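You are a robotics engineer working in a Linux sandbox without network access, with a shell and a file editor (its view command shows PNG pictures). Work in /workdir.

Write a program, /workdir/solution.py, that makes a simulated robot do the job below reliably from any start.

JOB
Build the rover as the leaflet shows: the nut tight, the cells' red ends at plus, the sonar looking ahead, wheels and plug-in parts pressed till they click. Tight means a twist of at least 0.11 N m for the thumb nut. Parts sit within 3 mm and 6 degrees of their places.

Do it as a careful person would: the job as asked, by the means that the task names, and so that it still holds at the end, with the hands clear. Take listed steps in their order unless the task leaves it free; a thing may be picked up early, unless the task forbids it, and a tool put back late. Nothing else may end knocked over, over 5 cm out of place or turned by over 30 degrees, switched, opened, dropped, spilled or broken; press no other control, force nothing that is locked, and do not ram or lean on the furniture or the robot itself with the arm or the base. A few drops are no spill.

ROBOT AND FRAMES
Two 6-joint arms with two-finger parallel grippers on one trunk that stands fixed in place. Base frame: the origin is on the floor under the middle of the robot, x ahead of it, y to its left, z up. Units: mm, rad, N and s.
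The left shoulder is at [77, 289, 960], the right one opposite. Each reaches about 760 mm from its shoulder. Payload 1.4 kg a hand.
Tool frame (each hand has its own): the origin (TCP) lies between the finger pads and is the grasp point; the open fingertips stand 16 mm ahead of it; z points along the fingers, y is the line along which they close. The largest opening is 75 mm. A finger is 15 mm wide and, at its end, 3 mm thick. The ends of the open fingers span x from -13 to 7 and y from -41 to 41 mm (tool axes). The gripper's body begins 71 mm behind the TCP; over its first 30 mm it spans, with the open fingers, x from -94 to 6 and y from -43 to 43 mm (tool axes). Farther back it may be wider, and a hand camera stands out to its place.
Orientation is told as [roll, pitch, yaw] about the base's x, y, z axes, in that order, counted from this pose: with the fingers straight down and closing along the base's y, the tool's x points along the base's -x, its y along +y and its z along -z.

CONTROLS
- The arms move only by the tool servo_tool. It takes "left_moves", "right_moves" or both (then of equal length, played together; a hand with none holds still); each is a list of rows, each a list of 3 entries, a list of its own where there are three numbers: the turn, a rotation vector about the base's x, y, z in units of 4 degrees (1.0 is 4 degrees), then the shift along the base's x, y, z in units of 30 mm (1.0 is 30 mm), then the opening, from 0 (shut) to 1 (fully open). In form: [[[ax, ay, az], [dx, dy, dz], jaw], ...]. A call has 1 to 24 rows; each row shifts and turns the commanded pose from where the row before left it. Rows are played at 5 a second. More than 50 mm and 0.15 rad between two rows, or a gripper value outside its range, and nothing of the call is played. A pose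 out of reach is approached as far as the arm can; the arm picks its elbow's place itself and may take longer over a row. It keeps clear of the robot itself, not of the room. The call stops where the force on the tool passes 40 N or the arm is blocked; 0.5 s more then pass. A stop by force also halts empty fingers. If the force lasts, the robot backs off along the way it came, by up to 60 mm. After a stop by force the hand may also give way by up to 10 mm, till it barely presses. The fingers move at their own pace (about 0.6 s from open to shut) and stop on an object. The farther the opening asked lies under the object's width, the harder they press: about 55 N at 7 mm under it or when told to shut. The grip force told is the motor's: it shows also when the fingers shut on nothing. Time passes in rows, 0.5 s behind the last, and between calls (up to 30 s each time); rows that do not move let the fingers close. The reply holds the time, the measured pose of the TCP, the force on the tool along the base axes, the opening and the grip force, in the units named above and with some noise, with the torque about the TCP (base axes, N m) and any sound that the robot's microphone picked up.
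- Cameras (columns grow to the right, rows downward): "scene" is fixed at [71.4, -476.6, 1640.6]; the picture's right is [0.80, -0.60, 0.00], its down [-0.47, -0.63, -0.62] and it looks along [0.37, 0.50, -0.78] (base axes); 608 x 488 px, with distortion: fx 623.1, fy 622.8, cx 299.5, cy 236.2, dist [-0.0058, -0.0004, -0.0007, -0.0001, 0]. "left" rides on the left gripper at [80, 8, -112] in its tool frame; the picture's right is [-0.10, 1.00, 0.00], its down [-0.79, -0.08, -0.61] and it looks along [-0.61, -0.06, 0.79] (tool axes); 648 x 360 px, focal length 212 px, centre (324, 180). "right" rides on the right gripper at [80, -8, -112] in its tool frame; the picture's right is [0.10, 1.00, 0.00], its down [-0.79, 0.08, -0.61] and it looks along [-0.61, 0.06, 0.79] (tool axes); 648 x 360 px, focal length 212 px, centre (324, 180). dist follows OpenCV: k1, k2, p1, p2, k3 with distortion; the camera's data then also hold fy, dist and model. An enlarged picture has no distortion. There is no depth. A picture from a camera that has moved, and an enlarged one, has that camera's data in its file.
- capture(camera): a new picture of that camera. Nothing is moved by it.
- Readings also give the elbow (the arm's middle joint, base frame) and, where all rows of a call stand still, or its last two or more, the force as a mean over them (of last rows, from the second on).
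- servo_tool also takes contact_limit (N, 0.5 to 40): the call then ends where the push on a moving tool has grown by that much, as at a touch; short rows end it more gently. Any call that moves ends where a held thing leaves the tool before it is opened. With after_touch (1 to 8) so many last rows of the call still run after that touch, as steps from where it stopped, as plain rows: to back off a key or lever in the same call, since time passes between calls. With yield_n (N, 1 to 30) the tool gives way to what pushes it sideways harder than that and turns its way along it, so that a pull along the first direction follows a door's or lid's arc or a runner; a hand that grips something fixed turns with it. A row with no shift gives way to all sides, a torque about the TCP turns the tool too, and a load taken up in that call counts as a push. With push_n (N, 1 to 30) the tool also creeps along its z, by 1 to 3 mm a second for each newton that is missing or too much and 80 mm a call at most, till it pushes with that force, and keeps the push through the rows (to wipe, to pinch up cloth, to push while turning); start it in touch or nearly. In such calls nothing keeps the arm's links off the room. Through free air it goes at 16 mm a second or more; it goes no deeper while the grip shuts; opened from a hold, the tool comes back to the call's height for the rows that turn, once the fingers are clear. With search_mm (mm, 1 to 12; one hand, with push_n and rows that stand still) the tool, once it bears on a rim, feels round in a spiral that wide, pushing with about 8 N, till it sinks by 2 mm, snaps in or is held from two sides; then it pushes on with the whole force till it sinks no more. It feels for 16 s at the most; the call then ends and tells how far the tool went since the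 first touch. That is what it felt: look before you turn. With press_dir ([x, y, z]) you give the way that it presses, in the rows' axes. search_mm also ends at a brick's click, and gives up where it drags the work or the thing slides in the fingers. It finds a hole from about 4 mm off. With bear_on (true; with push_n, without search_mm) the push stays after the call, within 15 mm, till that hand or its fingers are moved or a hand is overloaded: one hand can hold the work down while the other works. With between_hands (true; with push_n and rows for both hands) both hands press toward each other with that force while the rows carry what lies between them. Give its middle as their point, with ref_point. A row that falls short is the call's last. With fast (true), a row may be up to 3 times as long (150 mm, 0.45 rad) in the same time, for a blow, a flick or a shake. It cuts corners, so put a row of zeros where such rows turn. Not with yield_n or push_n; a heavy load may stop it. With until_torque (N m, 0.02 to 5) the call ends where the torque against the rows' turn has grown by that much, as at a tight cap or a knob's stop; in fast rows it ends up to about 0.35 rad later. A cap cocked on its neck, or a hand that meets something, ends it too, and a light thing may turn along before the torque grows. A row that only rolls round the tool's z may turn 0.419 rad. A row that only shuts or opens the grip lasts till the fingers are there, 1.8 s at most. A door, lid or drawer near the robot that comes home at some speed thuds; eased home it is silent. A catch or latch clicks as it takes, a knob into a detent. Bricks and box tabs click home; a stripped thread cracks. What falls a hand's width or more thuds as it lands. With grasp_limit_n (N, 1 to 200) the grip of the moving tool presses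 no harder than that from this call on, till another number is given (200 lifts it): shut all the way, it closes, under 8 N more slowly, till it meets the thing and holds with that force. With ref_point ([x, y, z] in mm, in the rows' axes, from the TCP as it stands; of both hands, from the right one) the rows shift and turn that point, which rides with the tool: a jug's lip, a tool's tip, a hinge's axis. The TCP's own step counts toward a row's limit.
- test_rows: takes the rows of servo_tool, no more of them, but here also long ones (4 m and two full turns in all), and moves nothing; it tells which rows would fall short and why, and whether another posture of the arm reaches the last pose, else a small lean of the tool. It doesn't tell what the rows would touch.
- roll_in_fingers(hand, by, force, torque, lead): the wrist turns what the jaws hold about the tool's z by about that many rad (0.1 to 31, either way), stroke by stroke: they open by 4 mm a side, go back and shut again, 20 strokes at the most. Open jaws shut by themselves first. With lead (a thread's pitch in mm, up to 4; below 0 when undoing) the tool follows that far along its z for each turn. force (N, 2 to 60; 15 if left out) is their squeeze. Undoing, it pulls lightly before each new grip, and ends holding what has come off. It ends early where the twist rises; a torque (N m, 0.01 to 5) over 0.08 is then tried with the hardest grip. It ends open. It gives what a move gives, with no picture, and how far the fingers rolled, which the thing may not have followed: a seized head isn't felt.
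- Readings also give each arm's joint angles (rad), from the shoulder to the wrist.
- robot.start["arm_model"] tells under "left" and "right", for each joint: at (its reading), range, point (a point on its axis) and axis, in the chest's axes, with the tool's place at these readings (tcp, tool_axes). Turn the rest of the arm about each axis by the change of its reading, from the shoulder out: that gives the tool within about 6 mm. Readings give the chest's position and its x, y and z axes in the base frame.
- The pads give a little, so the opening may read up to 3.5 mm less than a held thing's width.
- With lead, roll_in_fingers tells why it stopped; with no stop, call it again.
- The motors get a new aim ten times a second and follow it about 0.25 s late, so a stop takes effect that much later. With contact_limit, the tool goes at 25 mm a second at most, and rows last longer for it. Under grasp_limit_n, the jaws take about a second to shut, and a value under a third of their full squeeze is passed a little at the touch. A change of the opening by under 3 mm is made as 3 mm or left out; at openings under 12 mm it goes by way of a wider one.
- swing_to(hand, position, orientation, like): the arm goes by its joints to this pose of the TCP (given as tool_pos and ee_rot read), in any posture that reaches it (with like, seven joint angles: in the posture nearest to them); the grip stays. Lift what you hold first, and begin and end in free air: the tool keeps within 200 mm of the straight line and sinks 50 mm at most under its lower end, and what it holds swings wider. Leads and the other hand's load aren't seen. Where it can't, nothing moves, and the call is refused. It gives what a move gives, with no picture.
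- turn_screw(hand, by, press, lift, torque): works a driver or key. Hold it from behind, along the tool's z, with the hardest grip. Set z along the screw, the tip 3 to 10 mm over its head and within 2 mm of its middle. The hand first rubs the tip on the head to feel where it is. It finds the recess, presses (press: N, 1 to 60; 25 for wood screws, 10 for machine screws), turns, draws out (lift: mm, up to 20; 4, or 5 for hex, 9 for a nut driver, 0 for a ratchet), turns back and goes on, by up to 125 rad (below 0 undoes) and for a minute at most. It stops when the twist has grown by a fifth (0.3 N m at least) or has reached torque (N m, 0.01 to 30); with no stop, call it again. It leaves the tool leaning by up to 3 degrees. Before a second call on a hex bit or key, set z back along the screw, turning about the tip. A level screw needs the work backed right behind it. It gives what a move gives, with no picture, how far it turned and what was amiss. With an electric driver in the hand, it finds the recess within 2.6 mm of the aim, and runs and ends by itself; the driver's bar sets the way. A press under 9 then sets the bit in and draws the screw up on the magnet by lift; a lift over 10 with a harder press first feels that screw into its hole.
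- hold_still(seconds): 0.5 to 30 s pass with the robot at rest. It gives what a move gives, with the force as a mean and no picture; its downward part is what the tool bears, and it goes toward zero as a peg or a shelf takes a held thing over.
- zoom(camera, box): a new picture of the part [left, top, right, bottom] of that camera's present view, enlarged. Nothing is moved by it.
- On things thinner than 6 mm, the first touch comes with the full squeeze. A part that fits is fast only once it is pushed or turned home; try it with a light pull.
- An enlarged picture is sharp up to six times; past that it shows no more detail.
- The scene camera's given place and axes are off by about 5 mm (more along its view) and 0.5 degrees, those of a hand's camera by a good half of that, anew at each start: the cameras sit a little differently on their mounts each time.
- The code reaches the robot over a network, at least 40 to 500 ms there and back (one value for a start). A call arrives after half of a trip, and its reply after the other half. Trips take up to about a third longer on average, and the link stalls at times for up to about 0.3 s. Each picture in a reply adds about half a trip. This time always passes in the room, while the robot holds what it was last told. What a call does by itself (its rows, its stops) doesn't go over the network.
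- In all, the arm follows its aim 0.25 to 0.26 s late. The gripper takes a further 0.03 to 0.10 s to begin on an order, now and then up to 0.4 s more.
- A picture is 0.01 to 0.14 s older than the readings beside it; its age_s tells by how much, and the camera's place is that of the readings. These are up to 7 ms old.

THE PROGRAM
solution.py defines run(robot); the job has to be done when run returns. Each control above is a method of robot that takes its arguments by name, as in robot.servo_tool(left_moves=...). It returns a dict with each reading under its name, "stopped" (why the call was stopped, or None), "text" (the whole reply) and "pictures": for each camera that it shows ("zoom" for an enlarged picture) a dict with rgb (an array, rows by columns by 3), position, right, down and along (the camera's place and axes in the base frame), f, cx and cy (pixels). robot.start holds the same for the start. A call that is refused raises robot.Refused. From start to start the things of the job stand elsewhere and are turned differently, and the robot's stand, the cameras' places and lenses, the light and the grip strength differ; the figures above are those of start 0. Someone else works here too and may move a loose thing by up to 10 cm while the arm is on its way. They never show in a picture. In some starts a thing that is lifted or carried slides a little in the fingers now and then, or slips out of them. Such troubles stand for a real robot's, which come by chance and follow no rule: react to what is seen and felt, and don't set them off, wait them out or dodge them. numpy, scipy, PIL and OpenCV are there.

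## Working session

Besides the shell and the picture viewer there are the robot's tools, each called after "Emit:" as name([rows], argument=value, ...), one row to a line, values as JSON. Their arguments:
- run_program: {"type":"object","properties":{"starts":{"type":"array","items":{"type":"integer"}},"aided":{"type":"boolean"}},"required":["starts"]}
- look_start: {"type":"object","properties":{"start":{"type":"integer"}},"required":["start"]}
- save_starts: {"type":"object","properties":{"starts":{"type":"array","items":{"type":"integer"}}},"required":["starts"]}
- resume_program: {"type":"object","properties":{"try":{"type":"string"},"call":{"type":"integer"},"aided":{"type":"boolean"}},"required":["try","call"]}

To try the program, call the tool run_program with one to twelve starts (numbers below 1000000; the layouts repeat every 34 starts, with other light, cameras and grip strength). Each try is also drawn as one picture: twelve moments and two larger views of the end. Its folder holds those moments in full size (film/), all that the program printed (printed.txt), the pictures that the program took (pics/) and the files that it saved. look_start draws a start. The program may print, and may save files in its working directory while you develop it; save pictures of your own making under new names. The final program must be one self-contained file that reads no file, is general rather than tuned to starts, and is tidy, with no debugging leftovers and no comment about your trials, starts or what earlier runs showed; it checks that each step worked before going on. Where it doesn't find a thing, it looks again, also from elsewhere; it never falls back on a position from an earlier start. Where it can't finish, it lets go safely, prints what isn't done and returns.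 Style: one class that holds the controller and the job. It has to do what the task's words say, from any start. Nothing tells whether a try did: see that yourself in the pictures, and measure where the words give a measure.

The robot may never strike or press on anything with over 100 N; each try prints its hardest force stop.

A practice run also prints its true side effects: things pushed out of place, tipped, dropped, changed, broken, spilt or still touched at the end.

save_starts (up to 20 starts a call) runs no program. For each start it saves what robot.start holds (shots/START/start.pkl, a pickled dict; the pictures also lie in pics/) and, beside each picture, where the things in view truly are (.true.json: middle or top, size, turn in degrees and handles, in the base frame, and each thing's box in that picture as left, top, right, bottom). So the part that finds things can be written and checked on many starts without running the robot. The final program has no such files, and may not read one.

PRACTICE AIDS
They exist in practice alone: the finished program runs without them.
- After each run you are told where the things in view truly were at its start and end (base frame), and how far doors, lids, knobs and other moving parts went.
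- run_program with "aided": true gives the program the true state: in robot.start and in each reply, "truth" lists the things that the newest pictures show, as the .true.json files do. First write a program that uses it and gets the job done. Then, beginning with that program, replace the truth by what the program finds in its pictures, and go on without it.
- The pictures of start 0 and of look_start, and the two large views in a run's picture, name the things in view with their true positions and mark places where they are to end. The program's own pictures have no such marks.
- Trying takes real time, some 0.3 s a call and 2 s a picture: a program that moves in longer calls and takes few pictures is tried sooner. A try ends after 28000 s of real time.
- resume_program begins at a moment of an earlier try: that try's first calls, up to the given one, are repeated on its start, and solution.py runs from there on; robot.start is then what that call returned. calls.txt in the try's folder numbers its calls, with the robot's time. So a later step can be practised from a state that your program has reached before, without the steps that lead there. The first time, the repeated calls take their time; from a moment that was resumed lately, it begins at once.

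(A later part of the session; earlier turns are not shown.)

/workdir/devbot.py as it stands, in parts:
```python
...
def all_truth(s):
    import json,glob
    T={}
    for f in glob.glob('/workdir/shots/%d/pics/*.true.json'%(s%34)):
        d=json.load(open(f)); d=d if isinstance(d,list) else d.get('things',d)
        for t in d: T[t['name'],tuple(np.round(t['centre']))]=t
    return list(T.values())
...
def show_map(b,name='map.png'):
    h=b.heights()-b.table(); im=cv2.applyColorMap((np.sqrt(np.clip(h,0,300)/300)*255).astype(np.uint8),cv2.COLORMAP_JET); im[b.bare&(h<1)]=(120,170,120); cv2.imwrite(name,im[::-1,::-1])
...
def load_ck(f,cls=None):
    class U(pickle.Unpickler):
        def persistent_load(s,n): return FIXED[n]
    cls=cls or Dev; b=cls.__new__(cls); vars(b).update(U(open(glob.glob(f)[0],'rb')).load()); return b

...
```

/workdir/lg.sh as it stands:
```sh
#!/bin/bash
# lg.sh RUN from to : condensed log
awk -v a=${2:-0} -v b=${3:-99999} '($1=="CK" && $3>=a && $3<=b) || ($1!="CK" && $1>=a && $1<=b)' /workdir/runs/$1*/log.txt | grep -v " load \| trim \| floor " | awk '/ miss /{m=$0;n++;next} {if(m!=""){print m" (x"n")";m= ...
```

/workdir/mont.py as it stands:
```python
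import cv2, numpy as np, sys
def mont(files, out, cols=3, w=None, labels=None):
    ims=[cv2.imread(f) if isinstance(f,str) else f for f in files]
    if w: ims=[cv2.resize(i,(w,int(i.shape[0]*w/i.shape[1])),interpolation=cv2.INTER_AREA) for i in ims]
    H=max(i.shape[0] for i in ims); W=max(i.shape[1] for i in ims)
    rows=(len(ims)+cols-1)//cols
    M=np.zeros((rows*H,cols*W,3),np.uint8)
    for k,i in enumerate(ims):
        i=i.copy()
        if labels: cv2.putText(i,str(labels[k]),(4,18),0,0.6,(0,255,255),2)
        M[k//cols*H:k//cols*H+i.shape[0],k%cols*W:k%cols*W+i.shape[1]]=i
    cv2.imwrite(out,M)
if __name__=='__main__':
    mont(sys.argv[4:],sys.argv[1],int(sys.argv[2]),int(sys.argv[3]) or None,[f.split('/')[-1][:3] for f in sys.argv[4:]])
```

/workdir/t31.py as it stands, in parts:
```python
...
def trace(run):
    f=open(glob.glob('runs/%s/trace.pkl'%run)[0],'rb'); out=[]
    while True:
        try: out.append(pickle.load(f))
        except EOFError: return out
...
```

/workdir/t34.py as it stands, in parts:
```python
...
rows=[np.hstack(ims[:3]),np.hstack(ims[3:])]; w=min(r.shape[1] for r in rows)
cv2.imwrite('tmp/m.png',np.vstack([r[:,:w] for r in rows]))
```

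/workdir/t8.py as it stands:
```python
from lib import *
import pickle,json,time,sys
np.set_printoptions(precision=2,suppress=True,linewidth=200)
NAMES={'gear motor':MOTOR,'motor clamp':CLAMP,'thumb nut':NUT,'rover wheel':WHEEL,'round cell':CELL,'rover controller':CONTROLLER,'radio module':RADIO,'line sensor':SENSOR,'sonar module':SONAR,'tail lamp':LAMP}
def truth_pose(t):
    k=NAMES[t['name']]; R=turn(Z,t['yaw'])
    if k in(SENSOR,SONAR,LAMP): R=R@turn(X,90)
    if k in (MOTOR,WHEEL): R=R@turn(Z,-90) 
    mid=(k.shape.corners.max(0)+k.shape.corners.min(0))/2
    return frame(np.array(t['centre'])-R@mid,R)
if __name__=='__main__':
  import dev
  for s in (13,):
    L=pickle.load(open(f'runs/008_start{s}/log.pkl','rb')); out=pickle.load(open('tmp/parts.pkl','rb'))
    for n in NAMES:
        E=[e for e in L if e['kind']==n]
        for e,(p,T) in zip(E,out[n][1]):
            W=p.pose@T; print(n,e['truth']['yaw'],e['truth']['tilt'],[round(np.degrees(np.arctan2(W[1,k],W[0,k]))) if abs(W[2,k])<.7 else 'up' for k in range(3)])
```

```bash
cd /workdir
./lg.sh 062_start29 380 1130 | sed 's/inspect thumb nut//; s/loose.*//' | awk '{printf "%s| ", $0} END{print ""}' | cut -c1-2600; python3 - <<'E'
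from t31 import *
for s in (29,25,4,2,5,14,22):
  T=trace('062_start%d'%s); last=None; L=[(float(l.split()[2]),l.split()[-1]) for l in open('runs/062_start%d/log.txt'%s) if l.startswith('CK')]; out=[]
  for c,w in L[1:]:
    ch=min(T,key=lambda x:abs(x[0]-c))[1]; v=np.array([ch[0,3],ch[1,3],np.degrees(np.arctan2(ch[1,0],ch[0,0]))])
    if last is None or np.abs(v-last).max()>4: out.append('<%s@%d %d,%d,%d'%(w,c,*v)); last=v
  print(s,' '.join(out))
E
grep station runs/062*/log.txt | cut -c15-
```

```text
 391.0 part thumb nut 0.90 179 [1.7 3.7 -0.8 0.2 0. 2.5] sw 0.03|  398.3 part thumb nut 0.89 179 [-2.7 1.3 -1.1 0. 0. 0.5] sw 0.14|  402.4 grip 19.6 18.5 [0.1 0. -0.4 0. -0.1 -0. ]|  426.2 miss [0.2 -1.2 -2.2 -1.1 -1.5 0.2] (x7)|  426.2 force [-1.4 -1.9 6.2] [364.01 -113.7 ]|  441.8 miss [0.8 -1.4 -2.2 -1.1 -1.3 -0. ] (x4)|  441.8 force [-1.4 -0.2 6.4] [364.5 -114.14]|  457.7 miss [-1. 0.5 -8.7 -0.1 -0.2 -0.3] (x4)|  457.7 force [-3. -2.1 4.1] [365.2 -115.3]|  463.6  0.95 174 [-0.5 0.2 3.4 -0.1 1. -0. ] | CK 314 464 tighten the thumb nut|  488.6  0.93 178 [-1. -0.4 2.6 -0.3 0. 0.5] |  507.4 twist False 15 0.03 19.3 |  518.2  0.93 177 [-1. -0.4 2.6 -0.4 -0.1 0. ] |  531.5 twist False 15 0.04 19.3 |  542.4  0.92 177 [-0.9 -0.4 2.4 -0.2 -0. 0.1] |  553.9 twist False 15 0.06 18.9 |  564.7  0.94 177 [-1. -0.4 1.8 0. 0.2 0. ] |  578.1 twist False 15 0.02 19.1 |  588.9  0.92 177 [-1. -0.4 1.6 -0.2 0.1 -0.1] |  602.3 twist False 15 0.03 19.1 |  613.1  0.93 177 [-0.9 -0.4 1.4 -0.4 -0.1 0.5] |  624.4 twist False 15 0.05 19.1 |  635.2  0.92 177 [-0.8 -0.3 1.1 -0.2 -0.1 0.1] |  648.5 twist False 15 0.01 18.9 |  659.3  0.93 178 [-0.8 -0.3 0.9 -0.2 -0.2 0.4] |  672.6 twist False 15 0.02 19.1 |  683.5  0.92 178 [-0.8 -0.4 0.4 0. -0. 0.2] |  700.4 twist False 15 0.04 19.1 |  711.3  0.89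 177 [-0.8 -0.3 0.1 -0.1 -0.1 -0.3] |  739.4 twist True 15 0.07 18.5 |  750.2  0.93 178 [-0.9 -0.4 -0.1 -0.3 -0.2 -0.2] |  776.1 twist True 15 0.07 18.7 |  787.0  0.84 178 [-0.7 -0.2 -0.3 -0.2 -0.2 0.1] |  812.7 twist True 15 0.09 18.7 |  823.5  0.86 178 [-0.9 -0.3 -0.9 -0.2 0. 0. ] |  849.5 twist True 15 0.08 18.5 |  860.3  0.88 177 [-0.8 -0.3 -1.1 -0. 0.1 -0.2] |  888.1 twist True 15 0.07 18.5 |  898.9  0.87 177 [-0.9 -0.5 -1.8 -0.4 0.1 0.1] |  926.4 twist True 15 0.14 18.5 |  937.2 recover| CK 563 963 bring the chassis within reach|  963.0 station [370. -110.] -90.00000000000003 []| CK 579 996 tighten the thumb nut| 1022.9  0.90 177 [-1. -0.3 -2.3 -0.5 0.3 -0.2] | 1054.7 twist True 15 0.23 18.7 | 1065.6 recover| CK 639 1104 bring the chassis within reach| 1103.8 station [487.08 -65.88] 135.42290114014128 []| CK 639 1104 tighten the thumb nut| 1122.6 halted stopped in row 8 (left hand): the arm was blocked (hand on something outside); the commanded pose is now the measure| 1124.9 recover| 
29 <reach@122 370,-115,-94 <motor@258 372,-110,-90 <nut@339 365,-113,-92 <reach@963 371,-95,-114 <nut@996 370,-111,-90 <nut@1131 487,-65,135 <wheel@1482 495,-82,142 <wheel@1544 497,-74,142
25 <reach@120 435,58,-90 <motor@142 422,68,-90 <nut@278 416,74,-88 <wheel@972 418,98,-75 <wheel@1167 414,87,-75 <wheel@1574 447,120,-66 <home@1612 432,142,-78
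4 <reach@124 440,57,-79 <motor@237 422,-104,-89 <nut@470 413,-106,-89 <wheel@1002 419,-105,-86 <home@1366 418,-109,-87 <home@1588 438,-119,-78 <home@1794 448,-109,-87
2 <reach@123 505,76,-92 <motor@146 421,80,-90 <nut@306 416,87,-87 <wheel@790 420,93,-86 <reach@1721 442,146,-112
5 <motor@131 436,-29,178 <motor@311 368,-90,-90 <motor@429 375,-62,-76 <wheel@1114 375,-58,-73 <home@1363 377,-66,-73 <controller@1565 375,-62,-74 <reach@2736 419,-170,-60 <home@2766 370,-110,-89
14 <motor@146 337,-82,-100 <motor@257 349,-96,-90 <nut@423 338,-102,-92 <wheel@1087 337,-107,-93 <cell@1442 332,-103,-92
22 <reach@98 392,-57,-91 <motor@186 383,-86,-90 <nut@329 374,-83,-89 <wheel@948 371,-90,-88
14/log.txt: 196.8 station [ 350. -100.] -89.99999999999989 ['controller']
2/log.txt: 123.4 station [420.  80.] -90.00000000000006 []
2/log.txt:1721.1 station [420.  80.] -90.00000000000006 ['line sensor']
2/log.txt:1740.1 station [420.  80.] -90.0000000000001 ['line sensor']
2/log.txt:1755.2 station [420.  80.] -90.00000000000013 ['line sensor']
2/log.txt:1770.9 station [420.  80.] -90.00000000000014 ['line sensor']
2/log.txt:1786.4 station [420.  80.] -90.00000000000017 ['line sensor']
2/log.txt:1801.6 station [420.  80.] -90.00000000000018 ['line sensor']
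22/log.txt:  98.1 station [380. -90.] -90.00000000000004 ['gear motor', 'controller']
25/log.txt: 119.9 station [420.  70.] -89.99999999999999 []
29/log.txt: 121.6 station [ 370. -110.] -90.00000000000006 ['tail lamp', 'gear motor']
29/log.txt: 963.0 station [ 370. -110.] -90.00000000000003 []
29/log.txt:1103.8 station [487.08 -65.88] 135.42290114014128 []
3/log.txt: 101.7 station [501.91 198.56] 80.64725894430612 []
4/log.txt: 124.0 station [ 420. -110.] -89.99999999999999 ['gear motor', 'radio']
5/log.txt: 168.8 station [370. -90.] -90.00000000000009 ['controller', 'gear motor', 'line sensor']
5/log.txt:2736.2 station [ 370. -110.] -89.99999999999999 []
```

```bash
cd /workdir; python3 - <<'E'
import cv2,numpy as np
from devbot import *
ims=[]
for s in (3,4,25,2):
    f=sorted(glob.glob('runs/062_start%d/ck_*'%s),key=lambda f:float(f.split('_')[-1][:-4]))[1]; b=load_ck(f); show_map(b,'tmp/x.png'); im=cv2.imread('tmp/x.png')[90:430,60:700]
    cv2.putText(im,str(s),(5,20),0,0.7,(255,255,255),2); ims.append(im)
    print(s,'edge',[int(np.argmax(b.bare[:,j])*2) for j in (300,400,500)])
cv2.imwrite('tmp/m.png',np.vstack([np.hstack(ims[:2]),np.hstack(ims[2:])]))
print([int(min(t['centre'][0] for t in all_truth(s) if t['name'] in NAMES)) for s in range(34)])
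print([[int(t['centre'][0]) for t in all_truth(s) if 'propeller' in t['name']][:1] for s in range(34)])
E
```

```text
3 edge [338, 332, 336]
4 edge [290, 290, 290]
25 edge [288, 288, 286]
2 edge [288, 290, 286]
[324, 282, 308, 410, 334, 291, 300, 299, 330, 256, 305, 291, 320, 215, 251, 218, 237, 224, 233, 231, 388, 362, 273, 358, 335, 355, 276, 321, 331, 282, 343, 306, 294, 363]
[[], [], [355], [405], [355], [305], [], [305], [305], [307], [], [], [355], [255], [], [], [], [], [307], [], [355], [355], [], [], [355], [355], [305], [305], [305], [305], [355], [], [305], [355]]
```

View /workdir/tmp/m.png

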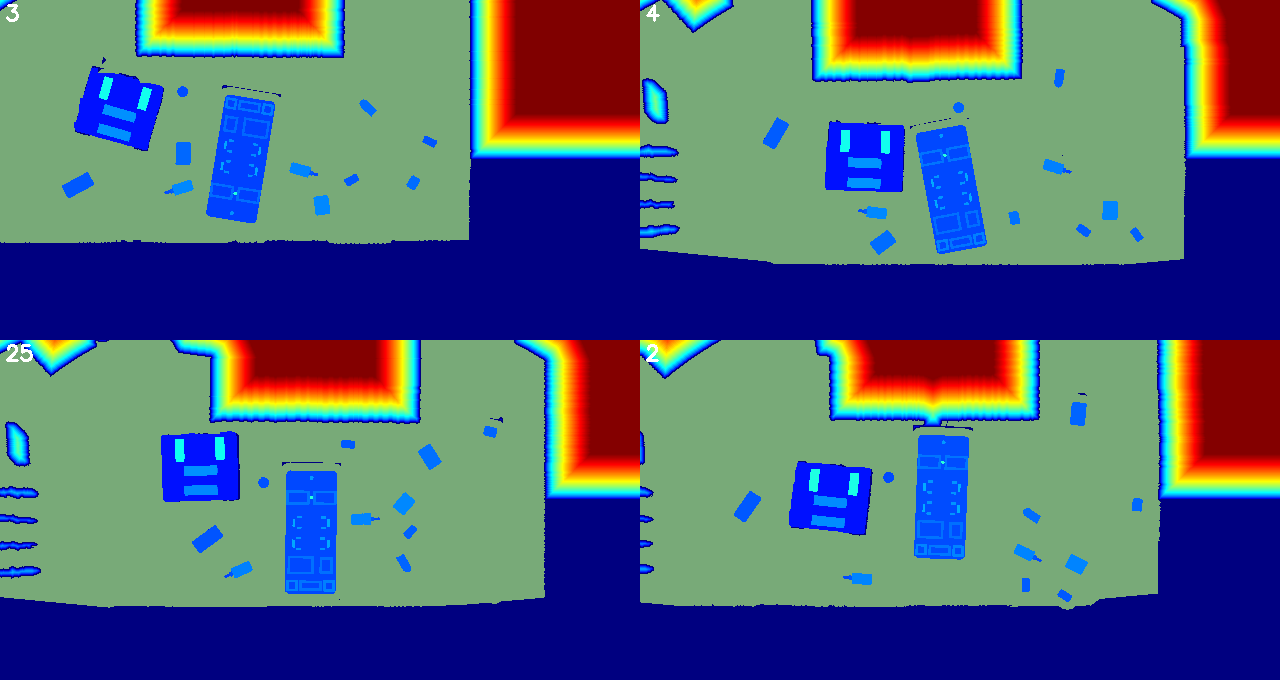

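```bash
cd /workdir; f() { ./lg.sh $1 $2 $3 | sed 's/loose.*//; s/ sw .*//' | awk '{printf "%s|", $0} END{print ""}' | sed 's/  */ /g' | cut -c1-$4; }; f 062_start4 1000 1370 2600; echo; f 062_start25 970 1300 2000; python3 mont.py tmp/m.png 4 330 $(ls runs/062_start4/v1[01]*_part.jpg | head -8)
```

```text
1002.5 inspect thumb nut 0.94 177 [-0.9 -0.5 -2.3 -0.3 0.5 -0.2] |CK 557 1002 mount the wheel|1002.5 plan wheel left SEAT [6. 6.] 43.0|1013.8 part wheel 0.36 502 [-0.9 -9.3 1.2 0.3 -0. 3.2]|1013.8 recover|CK 567 1023 find the wheel|1027.9 clue wheel 0.73 [537. 186. 766.] [-0. -0. 1.]|CK 572 1028 mount the wheel|1027.9 plan wheel left SEAT [6. 6.] 43.0|1032.5 part wheel 0.35 496 [0.2 -4.7 0.4 0.1 0. 6.1]|1032.5 recover|CK 580 1042 find the wheel|1046.5 clue wheel 0.81 [536. 185. 769.] [0. -0. 1.]|CK 585 1046 mount the wheel|1046.5 plan wheel left SEAT [6. 6.] 43.0|1051.0 part wheel 0.37 500 [0.4 -4.3 0.9 0.3 0. 5.1]|1051.0 recover|CK 593 1060 find the wheel|1065.4 clue wheel 0.62 [280. 131. 763.] [-0. -0. 1.]|1065.4 clue wheel 0.15 [271. 142. 750.] [1. -0. -0.]|1065.4 clue wheel 0.74 [536. 186. 769.] [-0. 0. 1.]|CK 599 1065 mount the wheel|1065.4 plan wheel left [375. 23.] [6. 6.] 16.0|1072.9 part wheel 0.72 246 [2.8 0.7 1. -0.1 0. 0.1]|1082.9 part wheel 0.02 224 [0.1 -0.4 0. -0.1 0. 0.9]|1085.4 grip 16.0 15.8 [1.8 0. 2.4 -0. 0.6 -0. ]|1087.7 slid 0.82 [-1.7 -0.2 6.3 0.3 1.2 -0.3]|1102.7 part wheel 0.94 246 [1.8 -0.3 0.4 0.2 -0.1 0.3]|1102.7 plan wheel right SEAT [0. 0.] 43.0|1114.5 part wheel 0.94 481 [-0.2 -2.5 0.2 0. -0. -0.2]|1124.2 part wheel 0.94 500 [-1.3 2.4 0.7 0. -0. 0.3]|1128.5 grip 43.0 42.5 [-0.6 0. -0.9 0. 0.7 -0. ]|1143.2 miss [9. 4.6 6.2 0.5 -0.2 -0. ] (x4)|1149.3 slid 0.94 [0. 0.5 0.8 0.3 0. -0.2]|1159.5 miss [-12.1 -0.6 0.4 -0.6 0.9 0.3] (x6)|1159.5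 force [-2.01 -1.45 0.68] [417.98 -104.76]|1165.3 inspect wheel 0.96 344 [0.4 -0.3 -0.1 -0.1 -0.1 0.6] |CK 663 1165 mount the wheel|1165.3 plan wheel left SEAT [6. 6.] 43.0|1176.5 part wheel 0.30 501 [0.8 -8.6 0.5 0.2 0. -0. ]|1176.5 recover|CK 673 1186 find the wheel|1191.5 clue wheel 0.47 [294. 186. 763.] [-0. 0. 1.]|1191.5 clue wheel 0.19 [272. 183. 750.] [1. 0. -0.]|1191.5 clue wheel 0.74 [539. 263. 771.] [0. 0. 1.]|CK 679 1192 mount the wheel|1191.5 plan wheel left [375. 23.] [6. 6.] 16.0|1199.1 part wheel 0.77 238 [0.1 2. 0.6 0.1 -0. 0.5]|1205.3 part wheel 0.80 214 [-0.7 0.1 0.4 -0.1 0. -0.2]|1207.7 grip 16.0 15.8 [-0.3 0. 1.7 0. -0.1 0. ]|1225.7 part wheel 0.94 252 [1.2 -0.6 0.5 0.1 -0.1 -0.3]|1225.7 plan wheel right SEAT [0. 0.] 43.0|1237.6 part wheel 0.94 481 [-0.7 -2.2 0.1 0. -0. -0.3]|1243.6 part wheel 0.95 501 [-1.8 2. 0.7 -0.1 0. 0.2]|1247.9 grip 43.0 42.0 [-1.1 0. 0.3 0. -0. -0. ]|1258.6 miss [-9.3 -3.3 4.9 -0.1 0.6 0.1] (x4)|1264.7 slid 0.91 [-0.7 1.3 2.2 0.4 0.1 0. ]|1282.6 miss [1.1 2.3 0.9 -1.3 3.3 -3.7] (x10)|1282.6 force [-1.56 0.45 1.63] [418.87 -107.13]|1288.4 miss [-9.1 

 972.5 inspect thumb nut 0.93 176 [-0.8 0.2 -1.7 0.5 0.5 -0.2] |CK 570 972 mount the wheel| 972.5 plan wheel left [383. 217.] [18. 18.] 16.0| 984.3 part wheel 0.76 317 [-0.9 -2.9 0.8 -0.7 -0. -1.3]| 989.8 part wheel 0.05 219 [-0. 0.7 0. -0. 0. -0.4]| 992.2 grip 16.0 15.9 [0.6 0. 1.8 -0. 0.2 0. ]| 994.5 slid 0.83 [-3.3 -0.3 3. 0.9 0. -0. ]|1011.3 part wheel 0.93 250 [-1.3 -6. -0.2 -0. -0. 0.3]|1011.3 plan wheel left SEAT [6. 6.] 43.0|1017.0 part wheel 0.95 524 [0.7 0.4 0.1 -0.1 -0. 0. ]|1023.0 part wheel 0.94 487 [-0.5 0.7 -0.2 0.2 -0. 0. ]|1025.3 grip 43.0 41.9 [1. 0. 0.7 -0. 0.3 0. ]|1039.3 miss [-5.9 8.2 4.5 0.2 0.1 -0.2] (x6)|1045.2 slid 0.92 [0.5 -1.3 2.1 -0.6 -0.1 0.2]|1054.3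 miss [0.7 -0.4 1.2 0.9 1.5 -2.1] (x7)|1054.3 force [-0.65 1.42 -0.18] [415.98 92.51]|1061.8 miss [-5.3 5.8 4.5 -0.6 0.7 -0.4] (x3)|1067.7 slid 0.93 [0.1 0.2 -0.2 -1. -0.2 -0. ]|1081.0 miss [0.7 0.1 1.3 0.7 1.6 -4.1] (x9)|1081.0 force [1.01 0.37 -0.24] [415.13 89.14]|1088.5 miss [-5.5 6.6 5.8 -0.6 0.4 -0.6] (x3)|1094.3 slid 0.93 [0.3 -0.9 3. -1.2 -0.3 0.1]|1109.9 miss [0.6 -0.4 0.6 -1.1 -0. -3.8] (x10)|1109.9 force [-0.4 1.28 -0.02] [414.01 87.66]|1119.6 miss [-5.8 7.9 4.4 -0.3 0.7 -0.1] (x4)|1125.3 slid 0.88 [0.1 -0.3 0.2 -1.3 -0.3 -0. ]|1134.2 miss [-0.1 0.2 2.6 1.3 2. -2.3] (x7)|1134.2 force [-0.68 0.86 0.11] [414.41 87.37]|1141.7 miss [-5.9 7. 6.2 -0.4 0.4 -0.3] (x3)|1147.4 slid 0.9 [0.2 -0.4 1.9 -0.9 -0.2 -0.1]|1161.5 miss [9.6 -0.2 0.9 0.1 0.1 -1.4] (x8)|1161.5 force [-2.84 2.15 0.26] [414.38 87.08]|1167.1 inspect wheel 0.96 458 [-2.1 -0.2 -0. -0. 0.4 -1.4] |CK 737 1167 mount the wheel|1167.1 plan wheel left [383. 207.] [24. 24.] 16.0|1173.1 part wheel 0.78 245 [-0.7 -5.7 0. 0.2 -0. -0.8]|1179.0 part wheel 0.54 218 [2.3 1.2 0.8 -0.3 -0. 0.7]|1185.2 grip 16.0 22.5 [-2. 0. -0.9 0. 0.1 -0. ]|1188.5 recover|CK 754 1197 find the wheel|1201.5 clue wheel 0.88 [598. 235. 772.] [-0.01 -0. 1. ]|CK 759 1202 mount the wheel|1201.5 plan wheel left [379. 207.] [18. 18.] 16.0|1208.5 part wheel 0.88 
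```

View /workdir/tmp/m.png

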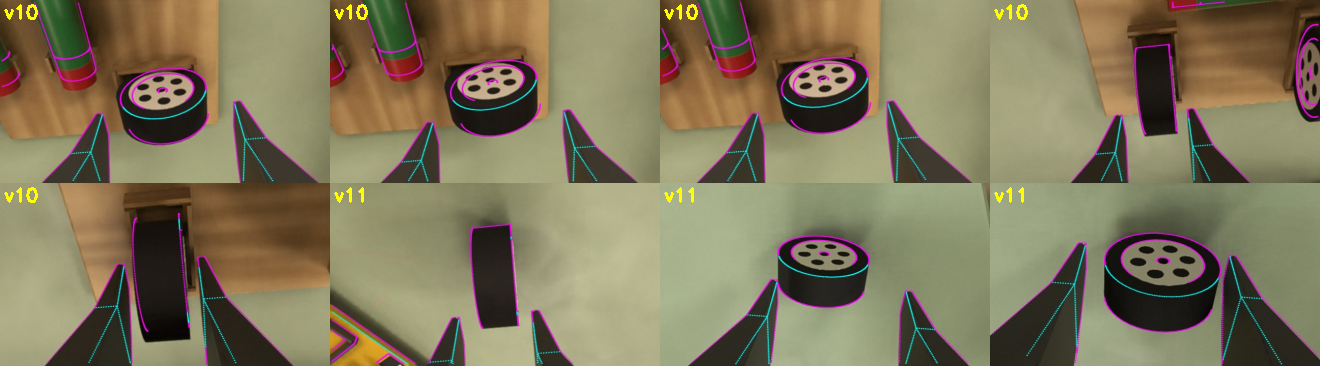

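```bash
cd /workdir && wc -l src/*.py
```

```text
    68 src/a_geom.py
    78 src/b_shapes.py
   143 src/c_models.py
   170 src/d_vision.py
    52 src/d_wtints.py
   221 src/e_arm.py
   343 src/f_motion.py
   190 src/g_see.py
   153 src/g_survey.py
   113 src/h_plan.py
    95 src/h_station.py
   275 src/i_handle.py
   189 src/j_steps.py
   147 src/k_job.py
  2237 total
```

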